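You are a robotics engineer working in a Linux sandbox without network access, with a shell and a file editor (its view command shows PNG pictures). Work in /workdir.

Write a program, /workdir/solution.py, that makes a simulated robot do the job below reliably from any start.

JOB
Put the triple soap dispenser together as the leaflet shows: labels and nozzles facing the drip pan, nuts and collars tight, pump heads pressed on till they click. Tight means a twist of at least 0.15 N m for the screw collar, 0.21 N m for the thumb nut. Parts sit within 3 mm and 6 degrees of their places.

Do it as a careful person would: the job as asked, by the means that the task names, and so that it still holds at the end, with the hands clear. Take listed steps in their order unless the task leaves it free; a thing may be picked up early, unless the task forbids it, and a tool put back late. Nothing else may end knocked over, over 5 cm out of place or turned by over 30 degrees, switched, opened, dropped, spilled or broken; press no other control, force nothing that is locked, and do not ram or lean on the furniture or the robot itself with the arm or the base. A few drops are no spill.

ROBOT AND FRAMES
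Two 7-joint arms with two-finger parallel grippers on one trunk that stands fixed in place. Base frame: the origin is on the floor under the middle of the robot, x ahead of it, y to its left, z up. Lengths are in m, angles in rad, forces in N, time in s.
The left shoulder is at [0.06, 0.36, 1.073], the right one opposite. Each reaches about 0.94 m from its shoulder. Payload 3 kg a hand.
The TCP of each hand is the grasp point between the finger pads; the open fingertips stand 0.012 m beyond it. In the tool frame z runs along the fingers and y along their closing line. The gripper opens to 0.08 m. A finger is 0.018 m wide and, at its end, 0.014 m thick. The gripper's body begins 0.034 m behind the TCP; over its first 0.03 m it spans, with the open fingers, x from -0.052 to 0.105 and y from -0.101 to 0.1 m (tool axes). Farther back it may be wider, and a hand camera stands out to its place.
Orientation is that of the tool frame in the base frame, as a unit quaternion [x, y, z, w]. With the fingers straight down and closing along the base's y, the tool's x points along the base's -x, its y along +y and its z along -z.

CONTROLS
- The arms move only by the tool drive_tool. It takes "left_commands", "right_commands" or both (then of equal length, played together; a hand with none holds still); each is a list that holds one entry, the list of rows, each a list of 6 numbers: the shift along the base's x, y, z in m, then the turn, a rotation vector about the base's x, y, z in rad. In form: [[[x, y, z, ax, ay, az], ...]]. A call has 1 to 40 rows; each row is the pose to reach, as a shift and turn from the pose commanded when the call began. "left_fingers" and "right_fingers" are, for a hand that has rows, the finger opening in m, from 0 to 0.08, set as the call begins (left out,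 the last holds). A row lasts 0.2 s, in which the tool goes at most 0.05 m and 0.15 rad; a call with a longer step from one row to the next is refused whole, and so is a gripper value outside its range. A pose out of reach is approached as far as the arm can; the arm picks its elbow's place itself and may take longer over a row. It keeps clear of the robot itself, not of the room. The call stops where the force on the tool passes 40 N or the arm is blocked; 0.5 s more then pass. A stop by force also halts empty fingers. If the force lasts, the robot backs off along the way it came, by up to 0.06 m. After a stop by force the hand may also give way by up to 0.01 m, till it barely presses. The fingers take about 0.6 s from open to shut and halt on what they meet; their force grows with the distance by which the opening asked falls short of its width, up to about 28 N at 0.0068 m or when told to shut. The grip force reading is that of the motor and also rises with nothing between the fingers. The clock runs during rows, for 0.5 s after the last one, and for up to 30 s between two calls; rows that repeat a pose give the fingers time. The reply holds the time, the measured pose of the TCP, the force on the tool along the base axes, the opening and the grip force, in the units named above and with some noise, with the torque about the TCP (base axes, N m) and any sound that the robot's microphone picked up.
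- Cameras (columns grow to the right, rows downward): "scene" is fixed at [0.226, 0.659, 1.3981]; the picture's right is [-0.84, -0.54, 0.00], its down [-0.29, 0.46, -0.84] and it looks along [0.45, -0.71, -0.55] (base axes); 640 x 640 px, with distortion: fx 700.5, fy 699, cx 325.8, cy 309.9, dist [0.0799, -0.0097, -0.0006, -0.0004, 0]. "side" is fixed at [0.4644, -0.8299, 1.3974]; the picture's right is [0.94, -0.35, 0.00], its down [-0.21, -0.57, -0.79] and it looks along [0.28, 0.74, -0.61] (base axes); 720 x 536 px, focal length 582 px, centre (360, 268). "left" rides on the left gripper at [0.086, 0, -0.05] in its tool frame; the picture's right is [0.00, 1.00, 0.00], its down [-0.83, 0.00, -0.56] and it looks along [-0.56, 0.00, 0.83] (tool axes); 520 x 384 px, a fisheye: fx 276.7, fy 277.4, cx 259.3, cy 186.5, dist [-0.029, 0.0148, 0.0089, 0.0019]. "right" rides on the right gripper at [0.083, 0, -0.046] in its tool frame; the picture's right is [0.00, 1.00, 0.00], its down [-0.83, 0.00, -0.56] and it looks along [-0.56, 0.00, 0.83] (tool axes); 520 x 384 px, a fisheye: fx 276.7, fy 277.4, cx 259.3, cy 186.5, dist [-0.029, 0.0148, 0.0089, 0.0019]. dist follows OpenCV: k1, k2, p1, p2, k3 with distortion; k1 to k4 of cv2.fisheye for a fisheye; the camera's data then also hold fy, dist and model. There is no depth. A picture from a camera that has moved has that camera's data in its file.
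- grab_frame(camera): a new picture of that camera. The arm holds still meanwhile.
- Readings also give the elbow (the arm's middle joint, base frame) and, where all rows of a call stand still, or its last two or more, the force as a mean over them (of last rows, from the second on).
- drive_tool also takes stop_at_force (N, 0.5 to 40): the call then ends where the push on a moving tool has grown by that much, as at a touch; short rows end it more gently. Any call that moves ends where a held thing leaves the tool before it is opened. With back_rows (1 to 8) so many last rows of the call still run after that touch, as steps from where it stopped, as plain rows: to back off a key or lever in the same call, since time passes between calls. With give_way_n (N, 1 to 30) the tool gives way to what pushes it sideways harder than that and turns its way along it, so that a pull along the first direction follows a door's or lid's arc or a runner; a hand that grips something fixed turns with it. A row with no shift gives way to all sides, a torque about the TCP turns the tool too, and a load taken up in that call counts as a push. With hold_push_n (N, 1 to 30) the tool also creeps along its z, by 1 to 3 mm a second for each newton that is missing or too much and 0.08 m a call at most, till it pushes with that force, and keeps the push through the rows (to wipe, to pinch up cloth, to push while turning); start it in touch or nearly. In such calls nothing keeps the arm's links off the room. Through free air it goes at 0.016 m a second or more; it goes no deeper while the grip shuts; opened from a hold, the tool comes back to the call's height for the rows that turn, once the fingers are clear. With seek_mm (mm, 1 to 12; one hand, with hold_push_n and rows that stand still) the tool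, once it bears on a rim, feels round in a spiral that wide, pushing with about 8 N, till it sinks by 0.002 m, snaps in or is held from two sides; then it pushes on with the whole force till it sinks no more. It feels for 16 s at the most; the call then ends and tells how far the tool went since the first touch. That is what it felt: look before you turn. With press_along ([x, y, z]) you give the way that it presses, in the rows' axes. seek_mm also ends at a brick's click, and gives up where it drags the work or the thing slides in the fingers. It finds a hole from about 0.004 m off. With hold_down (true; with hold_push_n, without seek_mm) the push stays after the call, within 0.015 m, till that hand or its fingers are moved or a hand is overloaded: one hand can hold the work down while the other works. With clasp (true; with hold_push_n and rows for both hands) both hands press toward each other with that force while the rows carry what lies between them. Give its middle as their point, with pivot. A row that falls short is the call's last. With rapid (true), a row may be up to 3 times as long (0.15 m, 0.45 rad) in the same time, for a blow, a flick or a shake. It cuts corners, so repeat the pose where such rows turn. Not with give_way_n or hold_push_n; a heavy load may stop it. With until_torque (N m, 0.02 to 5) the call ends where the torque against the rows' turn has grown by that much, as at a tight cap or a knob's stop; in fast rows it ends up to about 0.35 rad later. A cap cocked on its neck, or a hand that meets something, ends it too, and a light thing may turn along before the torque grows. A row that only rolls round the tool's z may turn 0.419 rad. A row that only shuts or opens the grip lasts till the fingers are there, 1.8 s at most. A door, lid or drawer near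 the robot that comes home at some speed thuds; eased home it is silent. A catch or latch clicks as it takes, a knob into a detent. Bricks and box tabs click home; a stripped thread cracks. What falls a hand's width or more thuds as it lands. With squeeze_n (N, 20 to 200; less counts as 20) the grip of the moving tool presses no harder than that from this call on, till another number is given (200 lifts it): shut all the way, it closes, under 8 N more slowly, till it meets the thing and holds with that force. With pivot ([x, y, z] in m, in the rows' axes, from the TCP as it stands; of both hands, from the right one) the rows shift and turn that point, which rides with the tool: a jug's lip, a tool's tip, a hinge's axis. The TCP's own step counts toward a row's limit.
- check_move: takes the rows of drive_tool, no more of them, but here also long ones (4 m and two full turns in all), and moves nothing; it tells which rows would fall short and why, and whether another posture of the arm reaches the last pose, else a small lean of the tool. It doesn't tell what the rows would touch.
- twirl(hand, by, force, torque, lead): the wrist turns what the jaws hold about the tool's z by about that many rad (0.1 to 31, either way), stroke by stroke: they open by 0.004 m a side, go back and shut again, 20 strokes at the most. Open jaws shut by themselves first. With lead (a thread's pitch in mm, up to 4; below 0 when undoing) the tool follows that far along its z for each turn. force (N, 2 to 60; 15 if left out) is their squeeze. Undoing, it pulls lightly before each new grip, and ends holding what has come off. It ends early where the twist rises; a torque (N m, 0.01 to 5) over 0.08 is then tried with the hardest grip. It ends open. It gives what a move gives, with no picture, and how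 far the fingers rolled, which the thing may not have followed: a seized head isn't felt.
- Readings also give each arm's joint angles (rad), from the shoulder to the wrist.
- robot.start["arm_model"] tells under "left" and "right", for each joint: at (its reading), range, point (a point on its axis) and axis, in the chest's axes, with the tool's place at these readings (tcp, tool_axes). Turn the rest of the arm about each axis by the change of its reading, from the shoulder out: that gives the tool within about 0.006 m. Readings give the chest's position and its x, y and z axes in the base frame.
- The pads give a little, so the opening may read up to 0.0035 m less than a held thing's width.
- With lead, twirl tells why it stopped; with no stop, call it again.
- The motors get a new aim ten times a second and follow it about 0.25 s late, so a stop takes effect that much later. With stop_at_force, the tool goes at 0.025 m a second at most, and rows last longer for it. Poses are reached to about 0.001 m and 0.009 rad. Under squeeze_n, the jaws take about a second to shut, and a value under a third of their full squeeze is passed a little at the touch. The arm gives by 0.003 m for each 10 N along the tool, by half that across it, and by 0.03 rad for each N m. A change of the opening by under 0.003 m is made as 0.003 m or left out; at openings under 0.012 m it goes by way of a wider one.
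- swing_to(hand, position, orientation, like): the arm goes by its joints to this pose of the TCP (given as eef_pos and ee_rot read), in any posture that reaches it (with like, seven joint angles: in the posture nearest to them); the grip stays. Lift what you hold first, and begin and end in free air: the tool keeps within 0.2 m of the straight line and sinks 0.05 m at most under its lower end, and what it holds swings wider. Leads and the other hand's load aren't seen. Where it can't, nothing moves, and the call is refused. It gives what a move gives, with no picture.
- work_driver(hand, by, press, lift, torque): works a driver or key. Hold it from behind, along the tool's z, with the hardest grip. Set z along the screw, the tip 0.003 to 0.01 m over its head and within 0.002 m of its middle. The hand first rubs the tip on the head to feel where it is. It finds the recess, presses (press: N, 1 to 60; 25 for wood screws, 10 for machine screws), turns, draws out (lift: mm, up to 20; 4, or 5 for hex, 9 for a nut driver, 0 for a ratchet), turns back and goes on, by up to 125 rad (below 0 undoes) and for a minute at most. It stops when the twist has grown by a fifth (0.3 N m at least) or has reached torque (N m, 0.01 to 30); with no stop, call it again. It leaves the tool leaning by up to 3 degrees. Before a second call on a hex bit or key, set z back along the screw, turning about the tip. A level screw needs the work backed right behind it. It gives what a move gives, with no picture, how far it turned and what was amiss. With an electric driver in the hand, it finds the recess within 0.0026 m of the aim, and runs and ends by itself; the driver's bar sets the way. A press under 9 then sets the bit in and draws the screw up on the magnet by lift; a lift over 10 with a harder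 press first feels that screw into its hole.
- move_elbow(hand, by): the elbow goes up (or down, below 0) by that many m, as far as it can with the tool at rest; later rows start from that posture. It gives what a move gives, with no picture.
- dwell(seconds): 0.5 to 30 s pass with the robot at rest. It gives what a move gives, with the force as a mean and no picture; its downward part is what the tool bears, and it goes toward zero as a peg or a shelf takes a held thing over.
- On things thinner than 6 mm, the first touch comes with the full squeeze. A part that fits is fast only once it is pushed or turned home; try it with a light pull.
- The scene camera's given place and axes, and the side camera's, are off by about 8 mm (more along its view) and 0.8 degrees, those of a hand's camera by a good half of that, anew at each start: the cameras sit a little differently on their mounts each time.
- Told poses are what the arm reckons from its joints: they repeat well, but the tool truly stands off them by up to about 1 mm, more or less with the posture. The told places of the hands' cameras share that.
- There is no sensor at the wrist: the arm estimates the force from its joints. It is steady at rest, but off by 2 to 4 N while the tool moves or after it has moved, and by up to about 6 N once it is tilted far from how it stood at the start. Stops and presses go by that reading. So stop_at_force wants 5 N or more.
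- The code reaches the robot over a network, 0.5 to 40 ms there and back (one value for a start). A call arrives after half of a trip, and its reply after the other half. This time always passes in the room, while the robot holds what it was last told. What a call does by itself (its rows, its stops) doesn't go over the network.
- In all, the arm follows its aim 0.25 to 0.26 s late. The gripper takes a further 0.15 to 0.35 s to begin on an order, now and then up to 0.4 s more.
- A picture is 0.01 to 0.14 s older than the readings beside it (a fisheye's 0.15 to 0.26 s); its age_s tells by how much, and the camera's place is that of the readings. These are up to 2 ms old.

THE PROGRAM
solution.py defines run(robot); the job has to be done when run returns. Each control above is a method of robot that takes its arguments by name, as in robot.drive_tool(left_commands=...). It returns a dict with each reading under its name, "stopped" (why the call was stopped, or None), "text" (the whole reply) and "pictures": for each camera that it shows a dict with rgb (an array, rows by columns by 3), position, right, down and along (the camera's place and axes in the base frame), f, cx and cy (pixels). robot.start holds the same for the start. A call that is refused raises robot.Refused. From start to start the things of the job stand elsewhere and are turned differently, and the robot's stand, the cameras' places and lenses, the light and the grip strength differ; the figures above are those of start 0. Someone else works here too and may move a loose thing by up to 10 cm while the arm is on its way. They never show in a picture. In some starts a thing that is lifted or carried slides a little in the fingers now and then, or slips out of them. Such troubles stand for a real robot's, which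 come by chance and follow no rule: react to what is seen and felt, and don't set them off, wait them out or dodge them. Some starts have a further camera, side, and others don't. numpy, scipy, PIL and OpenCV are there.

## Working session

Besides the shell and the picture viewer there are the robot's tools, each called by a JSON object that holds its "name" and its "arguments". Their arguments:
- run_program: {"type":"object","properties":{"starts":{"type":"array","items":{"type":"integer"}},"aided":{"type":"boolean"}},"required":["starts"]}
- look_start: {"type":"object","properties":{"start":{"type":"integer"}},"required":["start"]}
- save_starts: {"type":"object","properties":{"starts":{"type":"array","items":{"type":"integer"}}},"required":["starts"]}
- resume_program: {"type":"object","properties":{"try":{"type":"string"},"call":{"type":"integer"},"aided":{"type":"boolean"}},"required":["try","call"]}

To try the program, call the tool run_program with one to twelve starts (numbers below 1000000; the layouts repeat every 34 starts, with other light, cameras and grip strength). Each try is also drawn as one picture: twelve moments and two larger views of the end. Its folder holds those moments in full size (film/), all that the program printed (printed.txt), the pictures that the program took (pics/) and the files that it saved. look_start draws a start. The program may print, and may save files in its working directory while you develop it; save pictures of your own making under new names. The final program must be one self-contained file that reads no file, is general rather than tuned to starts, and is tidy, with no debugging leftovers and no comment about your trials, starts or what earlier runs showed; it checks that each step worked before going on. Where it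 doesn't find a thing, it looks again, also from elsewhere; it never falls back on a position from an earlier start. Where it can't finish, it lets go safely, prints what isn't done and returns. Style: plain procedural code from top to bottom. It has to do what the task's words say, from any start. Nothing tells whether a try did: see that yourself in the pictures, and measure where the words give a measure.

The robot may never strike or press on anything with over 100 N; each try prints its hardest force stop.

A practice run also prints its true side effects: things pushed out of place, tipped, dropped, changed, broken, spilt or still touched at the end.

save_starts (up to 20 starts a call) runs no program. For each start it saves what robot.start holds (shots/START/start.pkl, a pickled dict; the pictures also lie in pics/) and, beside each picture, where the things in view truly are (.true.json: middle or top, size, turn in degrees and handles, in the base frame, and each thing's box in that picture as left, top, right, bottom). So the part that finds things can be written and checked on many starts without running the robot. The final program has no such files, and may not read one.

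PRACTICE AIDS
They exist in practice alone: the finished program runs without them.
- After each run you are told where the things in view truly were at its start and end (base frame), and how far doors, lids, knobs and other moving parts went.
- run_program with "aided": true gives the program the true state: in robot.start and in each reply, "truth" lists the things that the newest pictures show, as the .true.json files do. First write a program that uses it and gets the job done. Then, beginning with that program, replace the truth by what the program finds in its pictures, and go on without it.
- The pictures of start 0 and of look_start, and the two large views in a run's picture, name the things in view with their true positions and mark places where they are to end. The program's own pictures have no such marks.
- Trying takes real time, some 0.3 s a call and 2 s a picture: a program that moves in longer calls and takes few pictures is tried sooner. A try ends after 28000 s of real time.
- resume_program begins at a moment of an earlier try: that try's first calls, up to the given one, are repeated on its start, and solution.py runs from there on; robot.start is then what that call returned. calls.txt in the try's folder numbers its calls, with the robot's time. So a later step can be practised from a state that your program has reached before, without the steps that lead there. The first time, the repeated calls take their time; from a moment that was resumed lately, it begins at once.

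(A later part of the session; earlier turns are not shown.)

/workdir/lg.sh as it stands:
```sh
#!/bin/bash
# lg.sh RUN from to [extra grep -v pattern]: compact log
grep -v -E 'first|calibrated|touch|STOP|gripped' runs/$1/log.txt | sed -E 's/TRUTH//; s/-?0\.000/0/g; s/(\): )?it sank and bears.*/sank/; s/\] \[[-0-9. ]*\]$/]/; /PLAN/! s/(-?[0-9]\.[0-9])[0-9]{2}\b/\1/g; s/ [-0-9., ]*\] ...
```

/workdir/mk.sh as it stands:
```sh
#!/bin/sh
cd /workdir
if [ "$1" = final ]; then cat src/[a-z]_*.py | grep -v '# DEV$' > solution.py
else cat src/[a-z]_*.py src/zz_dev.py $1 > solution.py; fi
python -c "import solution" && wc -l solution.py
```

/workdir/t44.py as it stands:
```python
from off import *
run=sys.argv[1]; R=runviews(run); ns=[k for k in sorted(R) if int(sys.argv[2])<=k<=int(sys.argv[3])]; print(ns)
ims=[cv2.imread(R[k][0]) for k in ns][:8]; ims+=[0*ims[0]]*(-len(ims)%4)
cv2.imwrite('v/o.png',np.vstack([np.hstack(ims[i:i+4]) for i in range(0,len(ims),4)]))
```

```bash
cd /workdir && cat src/f_plan.py
```

```text
# ---------------------------------------------------------------- keeping clear

HAND_SKIN = surface_points(HAND_SOLIDS, 0.008)
WRIST_SKIN = 0.06 * unit(surface_points(np.array([box(1, 1, 1)]), 0.5))
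NEAR = 0.02


@functools.cache
def finger_skin(width):
    return surface_points(finger_solids(width), 0.004)


def room_around(points, things):
    """The distance of each point from the nearest thing, up to NEAR."""
    room = np.full(len(points), NEAR)
    low, high = points.min(0) - NEAR, points.max(0) + NEAR
    for thing in things:
        solids, place = SHAPES[thing['kind']]['solids'], thing['pose']
        centres, halves = apply(place, solids[:, :3]), solids[:, 3:6] @ abs(place[:3, :3].T)
        near = ((centres + halves > low) & (centres - halves < high)).all(1)
        for solid, centre, half in zip(solids[near], centres[near], halves[near]):
            close = np.flatnonzero(abs(points[:, 2] - centre[2]) < half[2] + NEAR)
            close = close[(abs(points[close, :2] - centre[:2]) < half[:2] + NEAR).all(1)]
            if len(close):
                local = (points[close] - place[:3, 3]) @ place[:3, :3]
                room[close] = np.minimum(room[close], distance_to(solid[None], local))
    return room


def tightness(hand, tool, width, things, load=None):
    """From 0, where the hand and its load have plenty of room, to 1 and more, where they would touch something."""
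    fingers = apply(tool, finger_skin(round(width, 3)))
    body = np.vstack([apply(tool, HAND_SKIN), wrist_point(hand, tool) + WRIST_SKIN])
    room = room_around(np.vstack([fingers, body] + ([] if load is None else [apply(tool, load)])), things)
    fingers, body, carried = np.split(room, [len(fingers), len(fingers) + len(body)])
    return max(0, (0.006 - fingers.min()) / 0.005, (0.016 - body.min()) / 0.014, (0.006 - carried.min(initial=1)) / 0.005) / state['leeway']


def is_clear(hand, poses, width, things, load=None, limit=1.0):
    return all(tightness(hand, tool, width, things, load) < limit for tool in poses)


def along_line(tool, shift):
    count = int(np.ceil(np.linalg.norm(shift) / 0.012))
    return [shifted(tool, shift * (i + 1) / count) for i in range(count)]


def way_out(hand, tool, width, things, load=None, length=0.06):
    """A pose with free air above it to which the hand can draw back from this one, or None."""
    back = -tool[:3, 2]
    directions = [UP] if back[2] > 0.999 else [back, UP, unit(UP + back)] if load is None else [UP, unit(UP + back), back]
    for shift in [length * direction for direction in directions] + [0.09 * back]:
        poses = along_line(tool, shift)
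        if in_reach(hand, poses[-1]) and is_clear(hand, poses + along_line(poses[-1], 0.07 * UP), width, things, load):
            return poses[-1]
    return None


def drawn_in(hand, tool):
    """The pose, moved toward the shoulder as far as the arm needs."""
    for _ in range(60):
        if stretch(hand, tool) < LONGEST_STRETCH - 0.008:
            break
        tool = shifted(tool, 0.004 * unit((SHOULDER[hand] - tool[:3, 3]) * (1, 1, 0)))
    return tool


def raised(hand, tool, height):
    return drawn_in(hand, shifted(tool, (height - tool[2, 3]) * UP)) if height > tool[2, 3] else tool


def route(hand, start, end, width, things, load=None):
    """The corners of a way from start to end that passes over everything with room to spare.

    A hand that leans far at either end comes upright on the way, which keeps the wrist from flipping."""
    stops = [start, end]
    if max(start[2, 2], end[2, 2]) > -0.87:
        straight = between(hand, start, end, 0.03)
        halfway = straight[len(straight) // 2]
        stops.insert(1, drawn_in(hand, pose(halfway[:3, 3], swing(halfway[:3, 2], -UP) @ halfway[:3, :3])))
    height = min(start[2, 3], end[2, 3]) if load is not None else TABLE_HEIGHT + 0.18
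    while height < 1.2:
        corners = [raised(hand, tool, height) for tool in stops]
        poses = [tool for leg in zip(corners, corners[1:]) for tool in between(hand, *leg, 0.012, 0.07)]
        if is_clear(hand, corners[:1] + poses, width, things, load, 0.01):
            break
        height += 0.02
    return [raised(hand, tool, height + 0.015) for tool in stops] + [end]


# ---------------------------------------------------------------- ways to grip

ROUND = ('nut', 'collar', 'pump')


def grips_at(point, width, yaws, leans, cost=0.0, backs=(0,), spare=0.014, top=UP, rough=False):
    """Grips on a part in its own frame, from the side that is on top; the fingers lean about the line along which they close.

    A rough grip only serves to bring the part to a spare place."""
    return [dict(tool=pose(point, swing(UP, unit(np.array(top))) @ downward(*np.radians([yaw, lean]))) @ pose((0, 0, -back)), width=width,
                 open=min(0.08, max(0.018, width + spare)), release=max(0.013, width + 0.008), cost=cost + 40 * back, rough=rough)
            for yaw in yaws for lean in leans for back in backs]


def make_grips():
    around, both = range(0, 360, 15), (0, 12, -12, 24, -24, 35, -35)
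    steep, level, under = (45, -45, 57, -57), (90, -90), (135, -135, 147, -147, 180)
    grips = {
        'flask': grips_at((0, 0, 0.1085), 0.0255, around, both)
        + grips_at((0, 0, 0.1075), 0.0255, around, steep + (80, -80), 0.3, (0, 0.005))
        + grips_at((0, 0, 0.082), 0.048, range(0, 360, 90), steep, backs=(0.008, 0.014))
        + [grip for z in (0.02, 0.045, 0.07)
           for grip in grips_at((0, 0, z), 0.048, range(0, 360, 90), (90, -90, 110, -110), 6 * abs(z - 0.045), (0.008,))]
        + [grip for z in (0.012, 0.025) for grip in grips_at((0, 0, z), 0.048, range(0, 360, 90), (125, -125, 140, -140), 0.3, (0.008,))],
        'pump': grips_at((0, 0, 0.0165), 0.0135, around, both + steep, backs=(0, 0.004, 0.007))
        + grips_at((0, 0, -0.014), 0.0145, (0, 180), level + (70, -70, 110, -110), 0.2, (0.004, 0.007))
        + grips_at((0, 0, 0.0015), 0.003, (90, 270), both + steep, backs=(0.021,), top=(1, 0, 0), rough=True),
        'collar': grips_at((0, 0, 0.015), 0.0353, around, both + steep, backs=(0, 0.003))
        + grips_at((0, 0, 0.0085), 0.0353, (0, 180), level) + grips_at((0, 0, 0.002), 0.0353, around, under, backs=(0, 0.003))
        + grips_at((0, 0, 0.0085), 0.017, (90, 270), both + steep, 0.3, (0, 0.005), top=(1, 0, 0), rough=True),
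        'nut': grips_at((0, 0, 0.015), 0.0273, around, both + steep, backs=(0, 0.003)) + grips_at((0, 0, 0.014), 0.0273, (0, 180), steep, backs=(0.006,))
        + grips_at((0, 0, 0.012), 0.0273, (0, 180), level, backs=(0.001,)) + grips_at((0, 0, 0.004), 0.0273, around, under, backs=(0.003, 0.006))
        + grips_at((0, 0, 0.0087), 0.0175, (90, 270), both + steep, 0.3, (0.002, 0.006), top=(1, 0, 0), rough=True),
        'head': grips_at((0, 0, 0.015), 0.0233, [a + b for a in (0, 180) for b in (0, 15, -15, 28, -28)], both + steep, backs=(0, 0.003, 0.007, 0.01))
        + [grip for y in (0, 0.004, -0.004)
           for grip in grips_at((-0.02, y, 0.015), 0.0628, (90, 270), both + steep + (18, -18, 30, -30), 0.1 + 100 * abs(y), (0, 0.003, 0.006))]
        + [grip for x in (-0.026, -0.04) for grip in grips_at((x, 0, 0.019), 0.0084, (0, 180), both + steep, 0.4, (0, 0.005))]
        + [grip for y in (0, 0.003, -0.003, 0.006, -0.006) for z, leans in ((0.016, steep + level), (0.009, under))
           for grip in grips_at((-0.02, y, z), 0.0628, (85, 95, 265, 275), leans, 0.3, (0.007, 0.009, 0.011))]
        + [grip for y in (0, 0.004, -0.004)
           for grip in grips_at((-0.0195, y, 0.018), 0.0628, (90, 270), both + steep, 0.3, (0.003, 0.006), top=(0.22, 0, 1), rough=True)]
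        + [grip for side in (1, -1)
           for grip in grips_at((0, 0, 0.0098), 0.0195, (0, 180), both + steep, 0.3, (0.004, 0.008), top=(0, side, 0), rough=True)],
        'grate': grips_at((0, 0, 0.028), 0.0052, (90, 270), both),
        'pan': [grip for x in (-0.0235, 0.0235) for y in (0, 0.025, -0.025)
                for grip in grips_at((x, y, 0.019), 0.0023, (90, 270), both[:5], 8 * abs(y), spare=0.02)],
        'bar': [grip for y in (0, 0.035, -0.035) for grip in grips_at((0, y, 0.006), 0.0438, (90, 270), both, 3 * abs(y), (0, 0.007))]
        + [grip for y, width, cost in ((0.035, 0.0406, 0.3), (0.1147, 0.06, 1.5)) for side in (1, -1)
           for grip in grips_at((0, side * y, 0.008), width, (0, 180), (0, 6, -6, 12, -12, 18, -18, -23, -26, -30), cost, spare=0.0154, rough=True)]}
    for kind in ('collar', 'nut', 'head'):
        grips[kind] += [dict(grip, open=grip['width'] + 0.006, release=grip['width'] + 0.006, cost=grip['cost'] + 0.4) for grip in grips[kind]]
    for kind in ('flask', 'pump', 'collar', 'nut', 'head', 'grate'):
        grips[kind] = [grip for grip in grips[kind] if distance_to(
            SHAPES[kind]['solids'], apply(grip['tool'], np.vstack([finger_skin(grip['release']), HAND_SKIN[HAND_SKIN[:, 2] > -0.05]]))).min() > 0.001]
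    return grips


GRIPS = make_grips()


def strain(hand, tools):
    """How awkward poses are for the arm: the lean, and the nearness to its limits. Infinite out of reach."""
    lean = np.arccos(np.clip(-tools[..., 2, 2], -1, 1))
    bend = wrist_bend(hand, tools)
    cost = (lean + 10 * np.maximum(0, stretch(hand, tools) - 0.685) + 0.3 * np.maximum(0, abs(wrist_roll(hand, tools)) - 2)
            + 3 * np.maximum(0, 0.4 - bend))
    return np.where(in_reach(hand, tools) & (lean < 1.05) & (bend > 0.2), cost, np.inf)


def plan_grip(hand, tool, grip, part, things, pull):
    """How to reach a grip and lift the part out with it, or None if something is in the way."""
    tight = tightness(hand, tool, grip['open'], things)
    if tight >= 1:
        return None
    lifted = shifted(tool, pull * UP)
    load = apply(np.linalg.inv(grip['tool']), SKIN[part['kind']])
    if not in_reach(hand, lifted) or not is_clear(hand, [tool] + along_line(tool, pull * UP), grip['width'], things):
        return None
    hover, out = way_out(hand, tool, grip['open'], things), way_out(hand, lifted, grip['width'], things, load, 0.024)
    return None if hover is None or out is None else dict(tool=tool, hover=hover, lifted=lifted, out=out, cost=0.5 * tight)


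def free_height(part):
    """How far the part has to rise to come free of what is around it."""
    skin, things = apply(part['pose'], SKIN[part['kind']]), obstacles(part)
    return next((height for height in np.arange(0.008, 0.13, 0.002)
                 if all(room_around(skin + (height + more) * UP, things).min() > 0.0006 for more in (-0.003, 0.002, 0.007, 0.012))), 0.13)


def grip_strains(kind, places):
    """The strain for each hand, each of the part's places and each grip; poses that have failed count extra."""
    tools = np.array(places)[:, None] @ np.array([grip['tool'] for grip in GRIPS[kind]])
    costs = np.array([strain(hand, tools) for hand in HANDS])
    for hand, failed in state['setbacks']:
        nearness = np.linalg.norm((tools - failed)[..., :3, :] * (1, 1, 1, 25), axis=(-2, -1))
        costs[HANDS.index(hand)] += 0.5 * np.maximum(0, 1 - nearness)
    return costs


def plan_transfer(part, goals, known, budget=3.0):
    """The best hand and grip for taking a part to one of the goals, or None. Known keeps the grips looked into so far."""
    things, grips = obstacles(part), GRIPS[part['kind']]
    costs = (grip_strains(part['kind'], [part['pose']]) + grip_strains(part['kind'], [goal['pose'] for goal in goals])
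             + [grip['cost'] for grip in grips] + [[goal['cost']] for goal in goals])

    def look_into(hand, place, grip):
        tool = place @ grip['tool']
        key = hand, grip['open'], (tool.round(4) + 0).tobytes()
        if key not in known:
            rise = known.setdefault(place[:3, 2:].round(4).tobytes(), [])
            rise[:] = rise or [free_height(dict(part, pose=place))]
            known[key] = plan_grip(hand, tool, grip, part, things, rise[0])
        return known[key]

    best = dict(cost=budget)
    for h, g, i in zip(*np.unravel_index(np.argsort(costs, axis=None), costs.shape)):
        hand, goal, grip, cost = HANDS[h], goals[g], grips[i], costs[h, g, i]
        if cost > best['cost'] - 0.1:
            break
        pick = (goal['spare'] or not grip['rough']) and look_into(hand, part['pose'], grip)
        place = pick and cost + pick['cost'] < best['cost'] and look_into(hand, goal['pose'], dict(grip, open=grip['release']))
        if place and cost + pick['cost'] + place['cost'] < best['cost']:
            best = dict(cost=cost + pick['cost'] + place['cost'], part=part, hand=hand, grip=grip, goal=goal, pick=pick, place=place)
    return best if 'hand' in best else None


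def spare_places(part):
    """Free places where the part can be set down, upright or as it lies, to be gripped anew."""
    kind, mat = part['kind'], state['mat']['pose']
    rotations = [] if kind == 'pump' else [np.eye(3)]
    if part['pose'][2, 2] < (0.99 if kind == 'head' else 0.7):
        rotations.append(part['pose'][:3, :3])
    if part['pose'][2, 2] < -0.7:
        rotations += [rest_rotation(rest) for rest in TUMBLES.get(kind, [])[:-1]]
    spots = [*itertools.product([-0.15], np.arange(-0.13, 0.34, 0.035)), *itertools.product((-0.07, 0.0), (0.22, 0.27, 0.32)),
             *itertools.product((-0.15, -0.08), (-0.46, 0.46)), *itertools.product([-0.182], (-0.3, 0.06, 0.13, 0.2, 0.3))]
    things, places = scenery(part), []
    for rotation, (x, y), yaw in itertools.product(rotations, spots, range(0, 360, 180 if kind in ('pan', 'grate') else 45)):
        place = mat @ pose((x, y, 0), turn(UP, np.radians(yaw)) @ rotation) @ pose(-SHAPES[kind]['solids'][0, :3])
        skin = apply(place, SKIN[kind])
        ground = ground_height(skin)
        lift = (ground[0] - skin[:, 2].min()) * UP
        if np.ptp(ground) == 0 and room_around(skin[::3] + lift, things).min() > 0.008:
            places.append(shifted(place, lift))
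    return places


def plan_parking(bar):
    """How to take the bar from behind the base, if possible onto the supports that the grate has left. None if there is no way."""
    choices = [[state['mat']['pose'] @ pose((-0.163, y, 0.01), turn(UP, np.radians(yaw))) for yaw in yaws]
               for y, yaws in ((-0.099, (-7, 173)), (-0.033, (0, 180)))] + [spare_places(bar)]
    known = {}
    for places in choices:
        goals = [dict(pose=place, spare=True, cost=0) for place in places if room_around(apply(place, SKIN['bar']), known_parts(bar)).min() > 0.002]
        plan = goals and plan_transfer(bar, goals, known, 5.5)
        if plan:
            return plan
    return None


def plan_detour(part, goals, known, budget):
    """The first of the transfers that take a part to one of the goals by way of spare places, or None."""
    kind = part['kind']
    places = [place for place in spare_places(part) if gap(place, part['pose'])[0] > 0.01 or gap(place, part['pose'])[1] > 0.5]
    if not places:
        return None
    goals = goals + [dict(pose=place, spare=True, cost=1.2 * (2 - place[2, 2])) for place in places if place[2, 2] > part['pose'][2, 2] + 0.4]
    last = grip_strains(kind, [goal['pose'] for goal in goals]) + [[goal['cost']] for goal in goals]
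    least = (grip_strains(kind, places) + last.min(1, keepdims=True)).min((0, 2))
    stops = [dict(pose=place, spare=True, cost=cost + 0.3 * gap(place, goals[0]['pose'])[0]) for place, cost in zip(places, least)]
    best = None
    for _ in range(8):
        plan = plan_transfer(part, stops, known, best['cost'] if best else budget)
        if plan is None:
            break
        onward = plan_transfer(dict(part, pose=plan['goal']['pose']), goals, known, 5.5)
        plan['cost'] += (onward['cost'] if onward else 7) - plan['goal']['cost']
        plan['goal']['cost'] = np.inf
        if plan['cost'] < (best['cost'] if best else budget):
            best = plan
    return best


def plan_move(part, goals):
    """How to take the part to one of the goals, directly or by a detour. None if there is no way."""
    known = {}
    direct = plan_transfer(part, goals, known)
    detour = (direct is None or direct['cost'] > 1.5) and plan_detour(part, goals, known, direct['cost'] - 0.7 if direct else 11)
    return dict(detour, cost=detour['cost'] + 0.7) if detour else direct


def plan_clearing(part):
    """How to take the nearest loose thing out of the way of a part that can't be gripped, or None."""
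    def distance(other):
        return np.linalg.norm(middle(other) - middle(part))

    for other in sorted(known_parts(part), key=distance):
        if not other['mounted'] and other['kind'] not in ('pump', 'bar') and distance(other) < 0.13:
            places = [place for place in spare_places(other) if distance(dict(other, pose=place)) > 0.16]
            plan = places and plan_transfer(other, [dict(pose=place, spare=True, cost=gap(place, other['pose'])[0]) for place in places], {}, 4)
            if plan:
                return plan
    return None


def goals_at(kind, support, offset):
    """The poses, all equally right, in which a part sits at that offset from its support."""
    step = 15 if kind in ROUND else 360 if kind in ('flask', 'head') else 180
    level = state['base']['pose'][:3, :3]
    return [dict(pose=pose(support['pose'][:3, 3] + level @ offset, level @ turn(UP, np.radians(yaw))), spare=False, cost=0)
            for yaw in range(0, 360, step)]
```

```bash
cd /workdir && cat src/g_look.py
```

```text
# ---------------------------------------------------------------- getting about and looking

PARKED = {hand: pose((0.45, 0.5 * SIDE[hand], 1.08), downward()) for hand in HANDS}

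# Places of the hand for the first pictures, in the mat's x and y, and its height, yaw and lean.
SURVEY = {'left': [(-0.125, 0.03, 0.23, 0, 0), (-0.045, 0.1, 0.23, -1.57, 0), (-0.045, 0.38, 0.27, -1.57, 0),
                   (-0.005, 0.3, 0.27, -3.14, 0), (-0.125, 0.32, 0.27, 0, -0.2), (-0.065, 0.2, 0.27, 1.27, 0)],
          'right': [(-0.125, -0.03, 0.23, 0, 0), (-0.045, -0.1, 0.23, 1.57, 0), (-0.045, -0.35, 0.23, 1.57, 0),
                    (-0.005, -0.25, 0.25, 3.14, 0), (-0.125, -0.32, 0.25, 0, -0.2), (-0.065, -0.15, 0.25, -1.27, 0)]}


def look(hand):
    call('dwell', seconds=0.5)
    picture = state['robot'].grab_frame(camera=hand)['pictures'][hand]
    return make_view(hand, picture, tool_pose(hand), opening(hand))


def shift_world(change):
    for thing in (state['mat'], state['base'], *state['parts']):
        if thing['pose'] is not None:
            thing['pose'] = change @ thing['pose']


def use(hand):
    """Parks the other hand and takes on this arm's reckoning of where things are. Returns how that shifts them."""
    other = state['hand']
    shift = state['bias'][hand] - state['bias'][other]
    if other != hand:
        travel(other, PARKED[other])
        shift_world(pose(shift))
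        state['hand'] = hand
    return shift


def bump(hand, reason):
    """The mishap of meeting something unforeseen, after which the base and the parts nearby are looked for anew."""
    state['setbacks'].append((hand, tool_pose(hand)))
    state['base doubted'] = True
    for part in known_parts():
        if not part['mounted'] and part['kind'] != 'pump' and np.linalg.norm((middle(part) - tool_pose(hand)[:3, 3])[:2]) < 0.15:
            part.update(lost=True, fallen=True)
    return Mishap(reason)


def check_arrival(hand, target):
    distance, angle = gap(tool_pose(hand), target)
    if distance > 0.005 or angle > 0.05:
        state['setbacks'].append((hand, target))
        state['tangled'] = True
        raise Mishap('the arm fell short')


def unwind(hand):
    """Swings the arm, high above the table, back to its parking place and its usual posture."""
    tool = tool_pose(hand)
    move(hand, raised(hand, tool, PARKED[hand][2, 3]), pose((0.5, tool[1, 3], PARKED[hand][2, 3]), tool[:3, :3]))
    call('swing_to', hand=hand, position=PARKED[hand][:3, 3].tolist(), orientation=[0, 1, 0, 0], like=[0, -0.5, 0, 2.4, 0, 1.2, 0])
    forget_aim(hand)
    state['tangled'] = False


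def travel(hand, target, fingers=None):
    """Takes the empty hand over everything to the target."""
    if hand == state['hand'] and (state['tangled'] or state['readings'][hand + '_joint angles'][5] < 0):
        unwind(hand)
    target = shifted(target, use(hand))
    width = max(opening(hand), fingers or 0)
    for corner in route(hand, tool_pose(hand), target, width, obstacles()):
        gently = {'stop_at_force': 10} if corner[2, 3] < min(state['aim'][hand][2, 3] - 0.005, TABLE_HEIGHT + 0.17) else {}
        stopped = move(hand, corner, fingers=fingers, **gently)
        if stopped:
            raise bump(hand, stopped)
    check_arrival(hand, target)


def viewpoints(point, things, toward=None):
    """Hand poses from which the camera has a clear sight of the point, the easiest first."""
    found = []
    for hand, yaw, height, ahead in itertools.product(HANDS, np.radians(range(0, 360, 30)), (0.11, 0.16, 0.21), (0, -0.06, 0.05)):
        rotation = downward(yaw)
        tool = drawn_in(hand, pose(point + height * UP + ahead * rotation[:, 0], rotation))
        sight = apply(tool, CAMERA) - point
        across, down = abs(sight @ rotation[:, 1]), np.arctan2(sight @ rotation[:, 0], sight[2])
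        if in_reach(hand, tool) and across < 0.1 and 0.15 < down < 0.85 and (toward is None or unit(sight) @ toward > 0.35):
            hidden = any(hidden_by(SHAPES[thing['kind']]['solids'], apply(np.linalg.inv(thing['pose']), point[None]),
                                   apply(np.linalg.inv(thing['pose']), point + sight))[0] for thing in things)
            found.append((strain(hand, tool) + 3 * np.linalg.norm(sight) + 5 * across + hidden + 0.3 * (hand != state['hand']), hand, tool, unit(sight)))
    return sorted(found, key=lambda entry: entry[0])


def look_around(point, part, count, toward=None):
    """Pictures of a place from different sides, all with one hand's camera."""
    choices, views, sights = viewpoints(point, scenery(part), toward), [], []
    while len(views) < count and choices:
        choices.sort(key=lambda entry: entry[0] + sum(2 * max(0, entry[3] @ sight - 0.6) / 0.4 for sight in sights))
        _, hand, tool, sight = choices.pop(0)
        if tightness(hand, tool, 0.08, obstacles()) == 0 and tool[2, 3] > TABLE_HEIGHT + 0.15:
            travel(hand, tool, fingers=0.08)
            views.append(look(hand))
            sights.append(sight)
            choices = [entry for entry in choices if entry[1] == hand]
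    return views


def survey(hand):
    """Pictures of this hand's side of the table."""
    views = []
    for x, y, z, yaw, lean in SURVEY[hand]:
        use(hand)
        target = drawn_in(hand, state['mat']['pose'] @ pose((x, y, z), downward(yaw, lean)))
        move(hand, raised(hand, tool_pose(hand), min(target[2, 3], TABLE_HEIGHT + 0.24)), target, fingers=0.08)
        views.append(look(hand))
    return views


def check_base(part=None):
    """Looks whether the base has slid and follows it with the parts on it. Returns pictures that show the part too."""
    point = apply(state['base']['pose'], np.array([-0.03, 0, 0.06]))
    views = look_around(point if part is None else 0.4 * point + 0.6 * middle(part), part, 3)
    base, others = dict(state['base']), [state['mat'], *known_parts()]
    share = refit(base, views, others, (0.004, 0.004, 0.0003, 0.0001, 0.0001, 0.02))
    if share < 0.4:
        share, base = max((share, base), find_base(views, 'base'), key=lambda entry: entry[0])
    change = base['pose'] @ np.linalg.inv(state['base']['pose'])
    note('base', share, 1000 * (base['pose'] - state['base']['pose'])[:3, 3], np.degrees(change[1, 0]), base['pose'][:3, 3])  # DEV
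    if share > 0.3:
        for thing in (state['base'], *[other for other in state['parts'] if other['mounted']]):
            thing['pose'] = change @ thing['pose']
    state['base doubted'] = False
    return views


def take_note(part, found, views, needed):
    note('found', part['name'], found['score'], against_truth(found))  # DEV
    if found['score'] > needed:
        part.update(pose=found['pose'], lost=False)
        if part['kind'] in ROUND and abs(part['pose'][2, 2]) < 0.7:
            part['pose'] = part['pose'] @ pose(rotation=turn(UP, np.arctan2(part['pose'][2, 1], part['pose'][2, 0])))
        if part['kind'] == 'flask':
            forget_label(part)
            read_label(part, views)


def try_at(part, place, views):
    """The part as it fits best close to that place, with its score."""
    trial, others = dict(part, pose=place), scenery()
    chosen = best_views(trial, views, others)
    refit(trial, chosen, others, (0.004, 0.004, 0.004, 0.12, 0.12, 0.12))
    rate(trial, chosen, others)
    return trial


def find_in(views, parts):
    """Looks in the pictures for lost parts, first where they may be expected and then anywhere."""
    expected = []
    for part in parts:
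        expected.append([try_at(part, place, views) for place in (part['pose'], *part['haunts']) if place is not None])
        if expected[-1] and not part['fallen']:
            take_note(part, max(expected[-1], key=score_of), views, 0.42)
    for part, trials in zip(parts, expected):
        if part['lost']:
            found = max([search(part, views, scenery()), *trials], key=score_of)
            for ledge in LEDGES * part['fallen']:
                if found['score'] < 0.35:
                    found = max(found, search(part, views, scenery(), ledge), key=score_of)
            take_note(part, found, views, 0.31)
            if part['lost'] and found['score'] > 0.13:
                part['haunts'] = [found['pose'], *part['haunts'][:2]]


def look_closely(part, place):
    """Looks for a lost part around that place, and for others that were lost there."""
    point = middle(dict(part, pose=place))
    views = look_around(np.r_[point[:2], np.clip(point[2], TABLE_HEIGHT + 0.06, TABLE_HEIGHT + 0.14)], part, 3)
    if views:
        find_in(views, [other for other in state['parts'] if other is part or other['lost'] and other['pose'] is not None
                        and np.linalg.norm(middle(other) - point) < 0.12])


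def locate(part):
    """Looks for a lost part, where it may be expected and then all over the table."""
    visited = []
    for hand in (None, *sorted(HANDS, key=lambda hand: hand != state['hand'])):
        if part['lost'] and hand:
            find_in(survey(hand), [part])
        for place in (part['pose'], *part['haunts']):
            if part['lost'] and place is not None and all(np.linalg.norm((place - other)[:2, 3]) > 0.04 for other in visited):
                visited.append(place)
                look_closely(part, place)
    part['missing'] = part['lost']
    part['fallen'] |= part['lost']


def look_for_label(flask):
    """Looks at the faces of the flask that have not been seen, until it is clear which has the label."""
    for _ in range(2):
        unseen = [flask['pose'][:3, :3] @ turn(UP, face * np.pi / 2)[:, 0] for face in np.flatnonzero(flask['sureness'] == 0)]
        for inward in unseen:
            if not label_is_known(flask) and inward[2] < 0.5:
                read_label(flask, look_around(middle(flask) - 0.024 * inward, flask, 1, -inward))


def touch_down(hand):
    """Feels the height of the base or the mat, which pictures from above cannot tell, and sets the camera's mount by it."""
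    use(hand)
    base, things = state['base']['pose'], obstacles()
    spots = ([base @ pose((-0.062, y, 2 * PLATE[5])) for y in np.arange(-0.12, 0.13, 0.02)]
             + [state['mat']['pose'] @ pose((x, y, 0)) for x in (-0.16, -0.06, 0.03) for y in np.arange(-0.35, 0.36, 0.025)])
    tools = [spot @ pose(FINGERTIP * UP, downward(yaw)) for spot in spots for yaw in np.radians(range(0, 360, 90))]
    tools.sort(key=lambda tool: strain(hand, tool) + 3 * gap(tool, base)[0])
    tool = next((tool for tool in tools if is_clear(hand, along_line(shifted(tool, 0.07 * UP), -0.063 * UP), 0, things, limit=0.2)), None)
    if tool is None:
        raise Mishap('there is no free spot to touch')
    travel(hand, shifted(tool, 0.07 * UP), fingers=0)
    move(hand, shifted(tool, 0.024 * UP), step=0.02, stop_at_force=8)
    errors = [np.inf]
    for _ in range(4):
        if not move(hand, shifted(tool, -0.022 * UP), step=0.002, stop_at_force=6):
            break
        errors.append((tool_pose(hand) - tool)[2, 3])
        note('touch', hand, errors[-1], tool[:3, 3])  # DEV
        if abs(errors[-1] - errors[-2]) < 0.0008:
            state['mount'][hand][:3] -= errors[-1] * np.array([0, -0.559, 0.829])
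            state['bias'][hand] += errors[-1] * UP
            shift_world(pose(errors[-1] * UP))
            move(hand, shifted(tool, 0.07 * UP), step=0.02)
            return True
        move(hand, shifted(tool_pose(hand), 0.004 * UP))
    raise bump(hand, 'the fingers did not touch down where they should')


def first_sight(hand):
    """A picture that shows the base, and the base as it is found there."""
    for y in (0.1, -0.1, 0.25):
        move(hand, pose((0.55, y * SIDE[hand], 1.08), downward()), fingers=0.08)
        view = look(hand)
        learn_mat_colour(view)
        share, base = find_base([view], 'base on mat')
        note('first', share, base['pose'][:3, 3])  # DEV
        if share > 0.3:
            return view, base
    raise Mishap('the base is nowhere to be seen')


def get_bearings(hand):
    """Finds the base, calibrates this hand's camera and finds the parts on its side."""
    use(hand)
    view, base = first_sight(hand)
    if hand == HANDS[0]:
        state['mat']['pose'] = state['base']['pose'] = base['pose']
    views = [view] + survey(hand)
    state['mount'][hand] = calibrate_by_features(views)
    _, base = find_base(views[:3], 'base on mat')
    fit(base, views, [], (0.003, 0.003, 0.003, 0.001, 0.001, 0.01), (3, 2, 1.5), with_mount=True)
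    place = pose(base['pose'][:3, 3], levelling(base['pose'][:3, :3])[0] @ base['pose'][:3, :3])
    note('calibrated', place[:3, 3], state['mount'][hand])  # DEV
    if hand != HANDS[0]:
        state['bias'][hand] = (place - state['mat']['pose'])[:3, 3]
    shift_world(place @ np.linalg.inv(state['mat']['pose']))
    if hand == HANDS[0]:
        for name, holders in HOLDERS.items():
            for part, holder in zip(parts_named(name), holders):
                part.update(pose=place @ pose(holder), lost=name != 'pump')
    find_in(views, [part for part in state['parts'] if part['lost'] and part['side'] == hand])
```

```bash
cd /workdir && ./lg.sh 028_start59 1105 1135 | cut -c1-220; sed -n 1118,1130p runs/028_start59/calls.txt | cut -c1-260; grep -n "MISHAP\|STOP\|FAIL\|DROP" runs/028_start*/log.txt | grep -v "twist at the wrist\|it sank\|held from" | cut -c6-170 | wc -l
```

```text
1111 t2199 base 0.83 [-0.0 -0.0 -0.0] -0.03258 [0.7 0 0.7]
1111 t2199 home head True 0.32
1111 t2199 PLAN head right 2.94 seat [0.091 0.771 -0.630 0.720 -0.305 0.771] [0.062 0.704 -0.707 0.745 -0.014 0.925] 0.0628
1126 t2232 MISHAP the fingers did not close on the head
1118 2222.0 s drive_tool
1119 2223.0 s dwell
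1120 2223.0 s grab_frame
1121 2224.0 s drive_tool
1122 2226.7 s drive_tool
1123 2227.7 s dwell
1124 2227.7 s grab_frame
1125 2230.9 s drive_tool
1126 2232.5 s drive_tool
1127 2233.8 s drive_tool
1128 2235.2 s drive_tool
1129 2237.3 s drive_tool
1130 2238.7 s drive_tool
246
```

```bash
cd /workdir && ./mk.sh && timeout 570 python t10.py 10 17 2>&1 | tail -40 | cut -c1-200
```

```text
1911 solution.py

== 10 0.0
pan l0>0:0.1 | grat l12>12s:1.5 l0>0:0.4 | park r23>23s:2.1 | body l12>12:0.6 | cond l0>0:0.2 | sham l0>0s:4.3 r33>57s:2.6 l0>0:0.0 (5s)| bar r0>0:0.6 | nut r0>0:0.2 | nut r24>24:1.7 | pump r12>12:0.7
== 17 0.0
pan l0>0:0.1 | grat l12>12s:1.5 l0>0:0.4 | park r23>23s:2.1 | body l12>12:0.6 | cond l0>0:0.2 | sham l0>0s:4.1 l55>35s:2.5 l0>0:0.0 (4s)| bar r0>0:0.6 | nut r0>0:0.1 | nut r24>24:1.3 | pump r12>12:0.7
```

```bash
cd /workdir && sed -n '/^1111 /,/^1135 /p' runs/028_start59/log.txt | cut -c1-250 | head -30; cat lg.sh; cat stress.py
```

```text
1111 t2199 base 0.83 [-0.022 -0.066 -0.007] -0.03258 [0.766 -0.000 0.749]
1111 t2199 confirm head 0.58 0.96 0.41 [-0.149 0.107 0.322] TRUTH(err [0.890 -0.002 0.211] tilt 0/0 dyaw 1)
1111 t2199 home head True 0.32
1111 t2199 PLAN head right 2.94 seat [0.091 0.771 -0.630 0.720 -0.305 0.771] [0.062 0.704 -0.707 0.745 -0.014 0.925] 0.0628
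1120 t2223 confirm head 0.75 0.75 0.54 [0.2 -1.4 -0.2] TRUTH(err [0.4 -1.5 0.5] tilt 1/0 dyaw -0)
1124 t2228 confirm head 0.68 0.93 0.33 [0.462 -0.165 -0.019] TRUTH(err [0.8 -1.7 0.4] tilt 2/0 dyaw -0)
1125 t2231 gripped head 0 0.0628 18.10 [-2.1 -2.5 1.9]
1126 t2231 STOP drive_tool stopped in row 1 (right hand): the force on the tool passed its limit at 40 N (the readings are from after the stop); the commanded pose is now the measured one
1126 t2232 MISHAP the fingers did not close on the head
1144 t2254 found head 0.19 TRUTH(err [-3.1 7.8 3.8] tilt 5/13 dyaw -25)
1144 t2254 found head 0.41 TRUTH(err [0.455 0.152 0.414] tilt 12/13 dyaw 0)
1144 t2254 MISHAP there is no way to move the head
1161 t2292 found head 0.50 TRUTH(err [0.191 0.197 0.385] tilt 12/13 dyaw -0)
1161 t2292 found head 0.46 TRUTH(err [0.714 0.360 0.260] tilt 12/13 dyaw 0)
1161 t2292 PLAN head right 2.24 seat [0.386 0.437 -0.813 0.749 -0.292 0.775] [0.359 0.191 -0.914 0.761 -0.002 0.925] 0.0233
1167 t2320 confirm head 0.70 0.85 0.54 [0.282 0.712 -0.011] TRUTH(err [0.522 0.915 0.014] tilt 14/13 dyaw -1)
1171 t2325 confirm head 0.39 0.95 0.25 [-0.204 0.106 0.123] TRUTH(err [0.282 1.079 0.166] tilt 13/13 dyaw -1)
1172 t2327 gripped head 0.0227 0.0233 24.20 [1.1 2.4 1.9]
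1179 t2336 held head 0.49 [0.272 -0.161 -1.004] [0.005 -0.242 -0.149] TRUTH(err [-0.231 -0.384 0.745] tilt 0/1 dyaw 1) 0.0227
1181 t2339 lowered head 7.30 True [0.0000 0.0000]
1182 t2339 STOP drive_tool stopped in row 3 (right hand): it sank and bears again, or is held from two sides; the commanded pose is now the measured one
1182 t2346 sought head [-2.0 0.2 0.9]
1200 t2371 base 0.60 [8.4 4.2 0.0] 1.21 [0.773 0.004 0.749]
1200 t2371 confirm head 0.13 0.80 0.03728 [-0.478 0.086 -0.312] TRUTH(err [0.9 -0.5 11.4] tilt 1/50 dyaw -7)
1200 t2371 MISHAP the head is not where it was
1216 t2390 found head 0.20 TRUTH(err [-2.2 -2.1 3.7] tilt 9/50 dyaw -17)
1216 t2390 found head 0.20 TRUTH(err [-2.2 -2.1 3.7] tilt 9/50 dyaw -17)
1235 t2422 found head 0.23 TRUTH(err [-2.5 -1.1 -0.2] tilt 15/50 dyaw -10)
1235 t2422 found head 0.23 TRUTH(err [-2.5 -1.1 -0.2] tilt 15/50 dyaw -10)
1257 t2459 found head 0.17 TRUTH(err [-3.0 3.5 2.4] tilt 12/50 dyaw -20)
#!/bin/bash
# lg.sh RUN from to [extra grep -v pattern]: compact log
grep -v -E 'first|calibrated|touch|STOP|gripped' runs/$1/log.txt | sed -E 's/TRUTH//; s/-?0\.000/0/g; s/(\): )?it sank and bears.*/sank/; s/\] \[[-0-9. ]*\]$/]/; /PLAN/! s/(-?[0-9]\.[0-9])[0-9]{2}\b/\1/g; s/ [-0-9., ]*\]* *(chest|xes).*//; s/the twist at the wrist rose to the//' | awk -v a=$2 -v b=$3 '$1>=a && $1<=b' | grep -v -E "confirm.* 0\.[5-9][0-9] [01]\.[0-9][0-9] ${4:+|$4}" | cut -c1-125
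_S = {'left': None, 'seen': set(), 'rng': None, 'p': .65}
_move, _take_hold, _locate, _note = move, take_hold, locate, note
def note(*a):
    _D['last'] = a[1] if a[0] == 'MISHAP' else None
    _note(*a)
def take_hold(hand, part, grip):
    r = _take_hold(hand, part, grip)
    if _S['rng'] is None: _S['rng'] = np.random.default_rng(int(1e4 * state['robot'].start['left_eef_pos'][0]))
    _S['left'] = _S['rng'].uniform(.9, 4.0) if part['number'] not in _S['seen'] and _S['rng'].random() < _S['p'] else None
    _S['seen'].add(part['number']); _S['t'] = _S['left']
    return r
def move(hand, *targets, step=0.045, angle_step=0.14, **options):
    plan = state['carrying']
    if not plan or _S['left'] is None or options: 
        if plan: _S['left'] = None
        return _move(hand, *targets, step=step, angle_step=angle_step, **options)
    poses = []
    for a, b in zip((state['aim'][hand], *targets), targets): poses += between(hand, a, b, step, angle_step)
    if _S['left'] > .2 * len(poses) + .3:
        _S['left'] -= .2 * len(poses) + .5
        return _move(hand, *targets, step=step, angle_step=angle_step)
    k = int(np.clip(_S['left'] / .2 - 2, 0, len(poses) - 1)); _S['left'] = None
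    if k: _move(hand, poses[k - 1], step=step, angle_step=angle_step)
    _move(hand, poses[min(k + 3, len(poses) - 1)], step=step, angle_step=angle_step, fingers=min(.08, max(.012, plan['grip']['width'] + .005)))
    set_fingers(hand, min(.08, max(.012, plan['grip']['width'] + .005)))
    plan['part']['_drop'] = (_D['n'], _S['t'])
    return 'the held thing left the tool'
def locate(part):
    d = part.pop('_drop', None); at = part['pose']; _locate(part)
    if d:
        inv = np.linalg.inv(state['mat']['pose'])
        note('DROP', part['name'], d[0], '%.1f' % d[1], 'from', apply(inv, middle(dict(part, pose=at))), 'LOST' if part['lost'] else 'at %s z%.2f' % (_f(apply(inv, middle(part))), part['pose'][2, 2]), against_truth(part))
def install(name, support, offset):
    if not support.get('fake'):
        try:
            misses = 0
            for _ in range(5):
                try: return persist(fill_seat, name, support, offset, tries=2)
                except Mishap as m:
                    misses += 'nowhere' in str(m) or 'no way' in str(m)
                    if misses > 1 or 'nowhere' in str(m): raise
            raise Mishap('tries')
        except Mishap as m: note('FAIL', name, str(m)); print('FAIL', name, str(m)[:30])
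    P = sorted([p for p in parts_named(name) if not p['done']], key=lambda p: not p['fallen'])
    P[0].update(done=True, missing=True)
    return dict(pose=goals_at(P[0]['kind'], support, offset)[0]['pose'], fake=True)
```

```bash
cd /workdir && python t44.py 028_start59 1170 1201 && sed -n 1178,1192p runs/028_start59/calls.txt
```

```text
[1171, 1179, 1189, 1195, 1200]
1178 2336.1 s dwell
1179 2336.1 s grab_frame
1180 2337.6 s drive_tool
1181 2338.9 s drive_tool
1182 2345.8 s drive_tool
1183 2347.7 s drive_tool
1184 2349.8 s drive_tool
1185 2351.4 s drive_tool
1186 2355.9 s drive_tool
1187 2356.6 s drive_tool
1188 2357.6 s dwell
1189 2357.6 s grab_frame
1190 2358.3 s drive_tool
1191 2362.8 s drive_tool
1192 2363.9 s drive_tool
```

View /workdir/v/o.png

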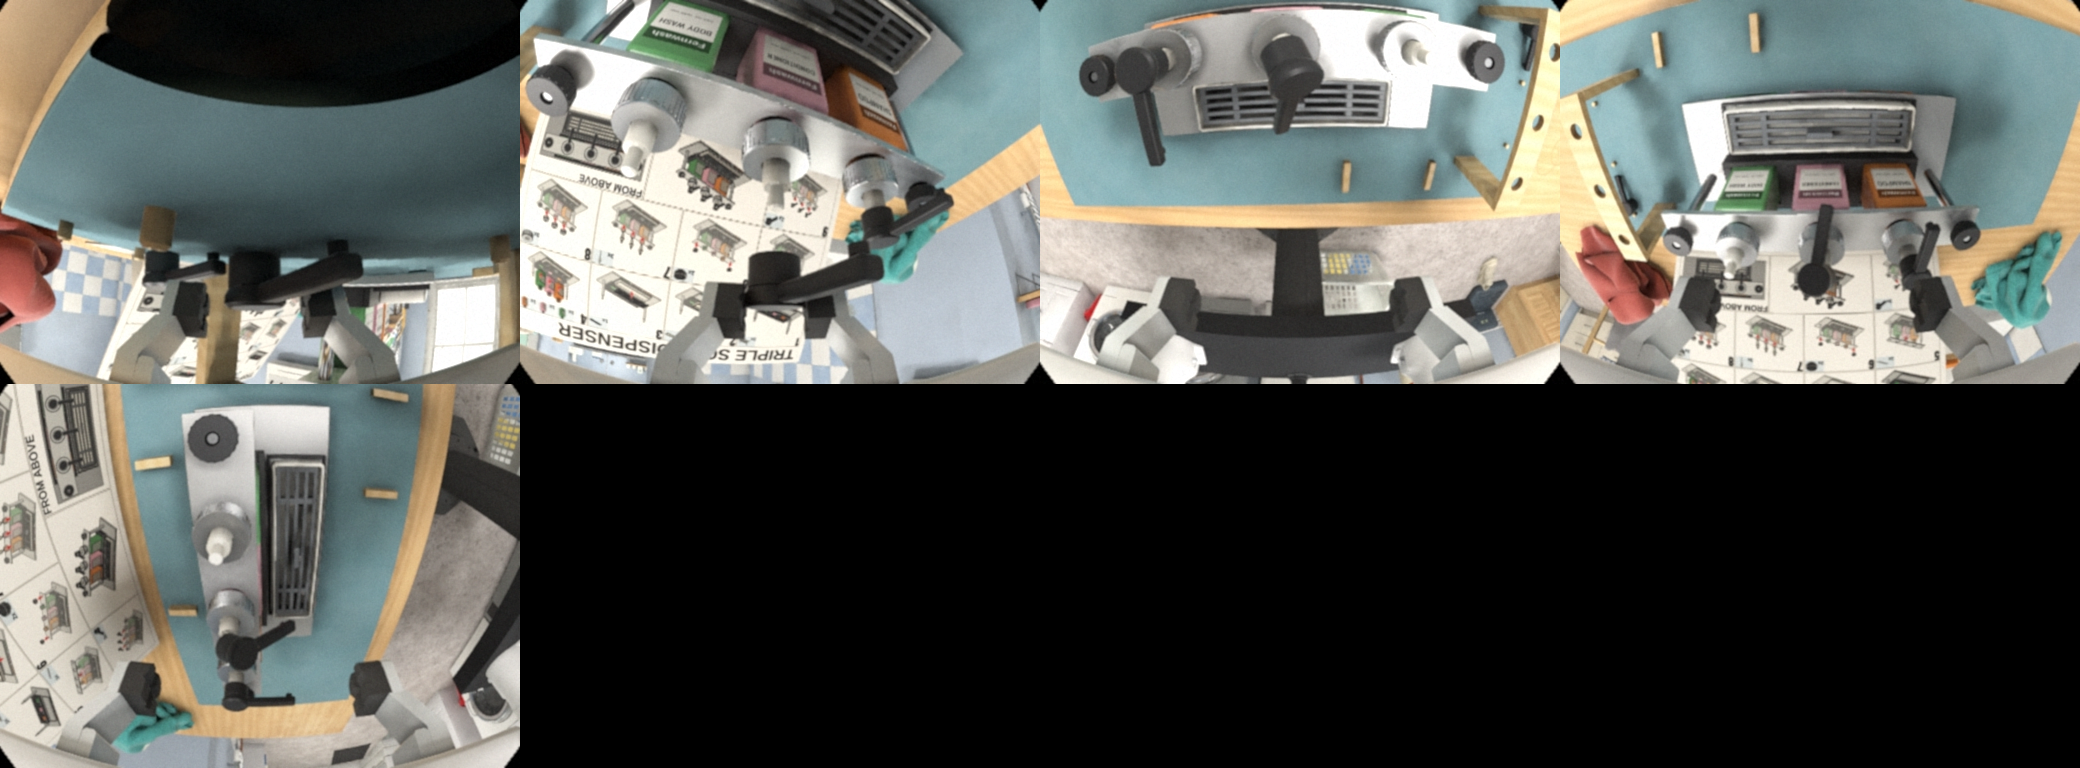

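```bash
cd /workdir && for f in runs/02[1-8]_start*/log.txt; do grep -E "lowered head|sought head|press |confirm head.*tilt [0-9]+/[2-9][0-9]" $f | awk -v f=$(echo $f | cut -d/ -f2) '{ if ($3=="lowered") printf "\n%s L%s", f, $5; else if ($3=="sought") printf " S%s,%s,%s", $5,$6,$7; else if ($3=="press") printf " P%s", $5; else printf " TILT"}'; done | awk '{k=$1; $1=""; a[k]=a[k] " |" $0} END {for (k in a) print k, a[k]}' | sort | cut -c1-200
```

```text
  |
021_start22  | L0.86 P-6.19 | L3.46 P-6.92 | L6.66 S[-1.3,0.4,0.2] P-5.77
022_start0  | L0.59 P-6.13 | L3.08 P-6.16 | L-0.14 P-5.76
022_start1  | L-0.12 P-6.07 | L-0.30 P-6.09 | L0.12 P-5.53
022_start4  | L0.39 | L0.65 P-6.37 | L3.14 P-7.56
023_start2  | L0.01667 | L0.25 P6.01 | L-0.19 P5.98 | L4.76 S[-1.6,-2.5,1.6] P4.21
023_start3  | L-0.15 P6.29 | L1.02 P6.11 | L1.53 P6.12
023_start4  | L0.25 P6.16 | L0.84 P5.67 | L0.55 | L0.83 P5.74
023_start5  | L1.96 P6.19 | L1.08 P5.72 | L0.90 P6.06
023_start6  | L1.32 P6.17 | L2.86 P6.73 | L1.68 | L0.88 P6.09
023_start9  | L5.52 S[0.078,0.226,0.553] P6.99 | L0.33 P6.20 | L1.29 P6.06
026_start10  | L0.77
026_start11  | L0.81 | L1.20
026_start13  | L0.37 | L1.19 | L1.58 | L-1.08 P5.61 | L1.43 P6.42 | L-0.81 P6.16
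026_start14  | L1.37 | L1.88
026_start15  | L1.71 | L0.69
026_start16  | L-0.38
026_start17  | L0.20 | L3.82
026_start26  | L-2.40 | L1.05
026_start33  | L1.35 | L1.00
026_start7  | L-0.53 | L0.22 | L0.69
026_start8  | L1.83 | L1.32
028_start43  | L0.14 P5.86 | L0.51 P5.83 | L-0.32 P5.99 TILT TILT TILT TILT TILT TILT TILT
028_start46  | L-0.09696 | L-0.60 P5.70
028_start54  | L5.50 S[-0.118,0.048,0.227] P5.68 | L0.08803 | L2.09 P5.71
028_start55  | L0.81 P5.92
028_start56  | L0.43 P5.68
028_start59  | L-0.49 P6.38 | L7.30 S[-2.0,0.2,0.9] TILT
028_start63  | L1.35 | L1.87 | L-0.22 | L2.05 P6.41
028_start66  | L0.97 | L1.07 P6.07 | L-0.15 P5.87 | L1.51 P6.00
```

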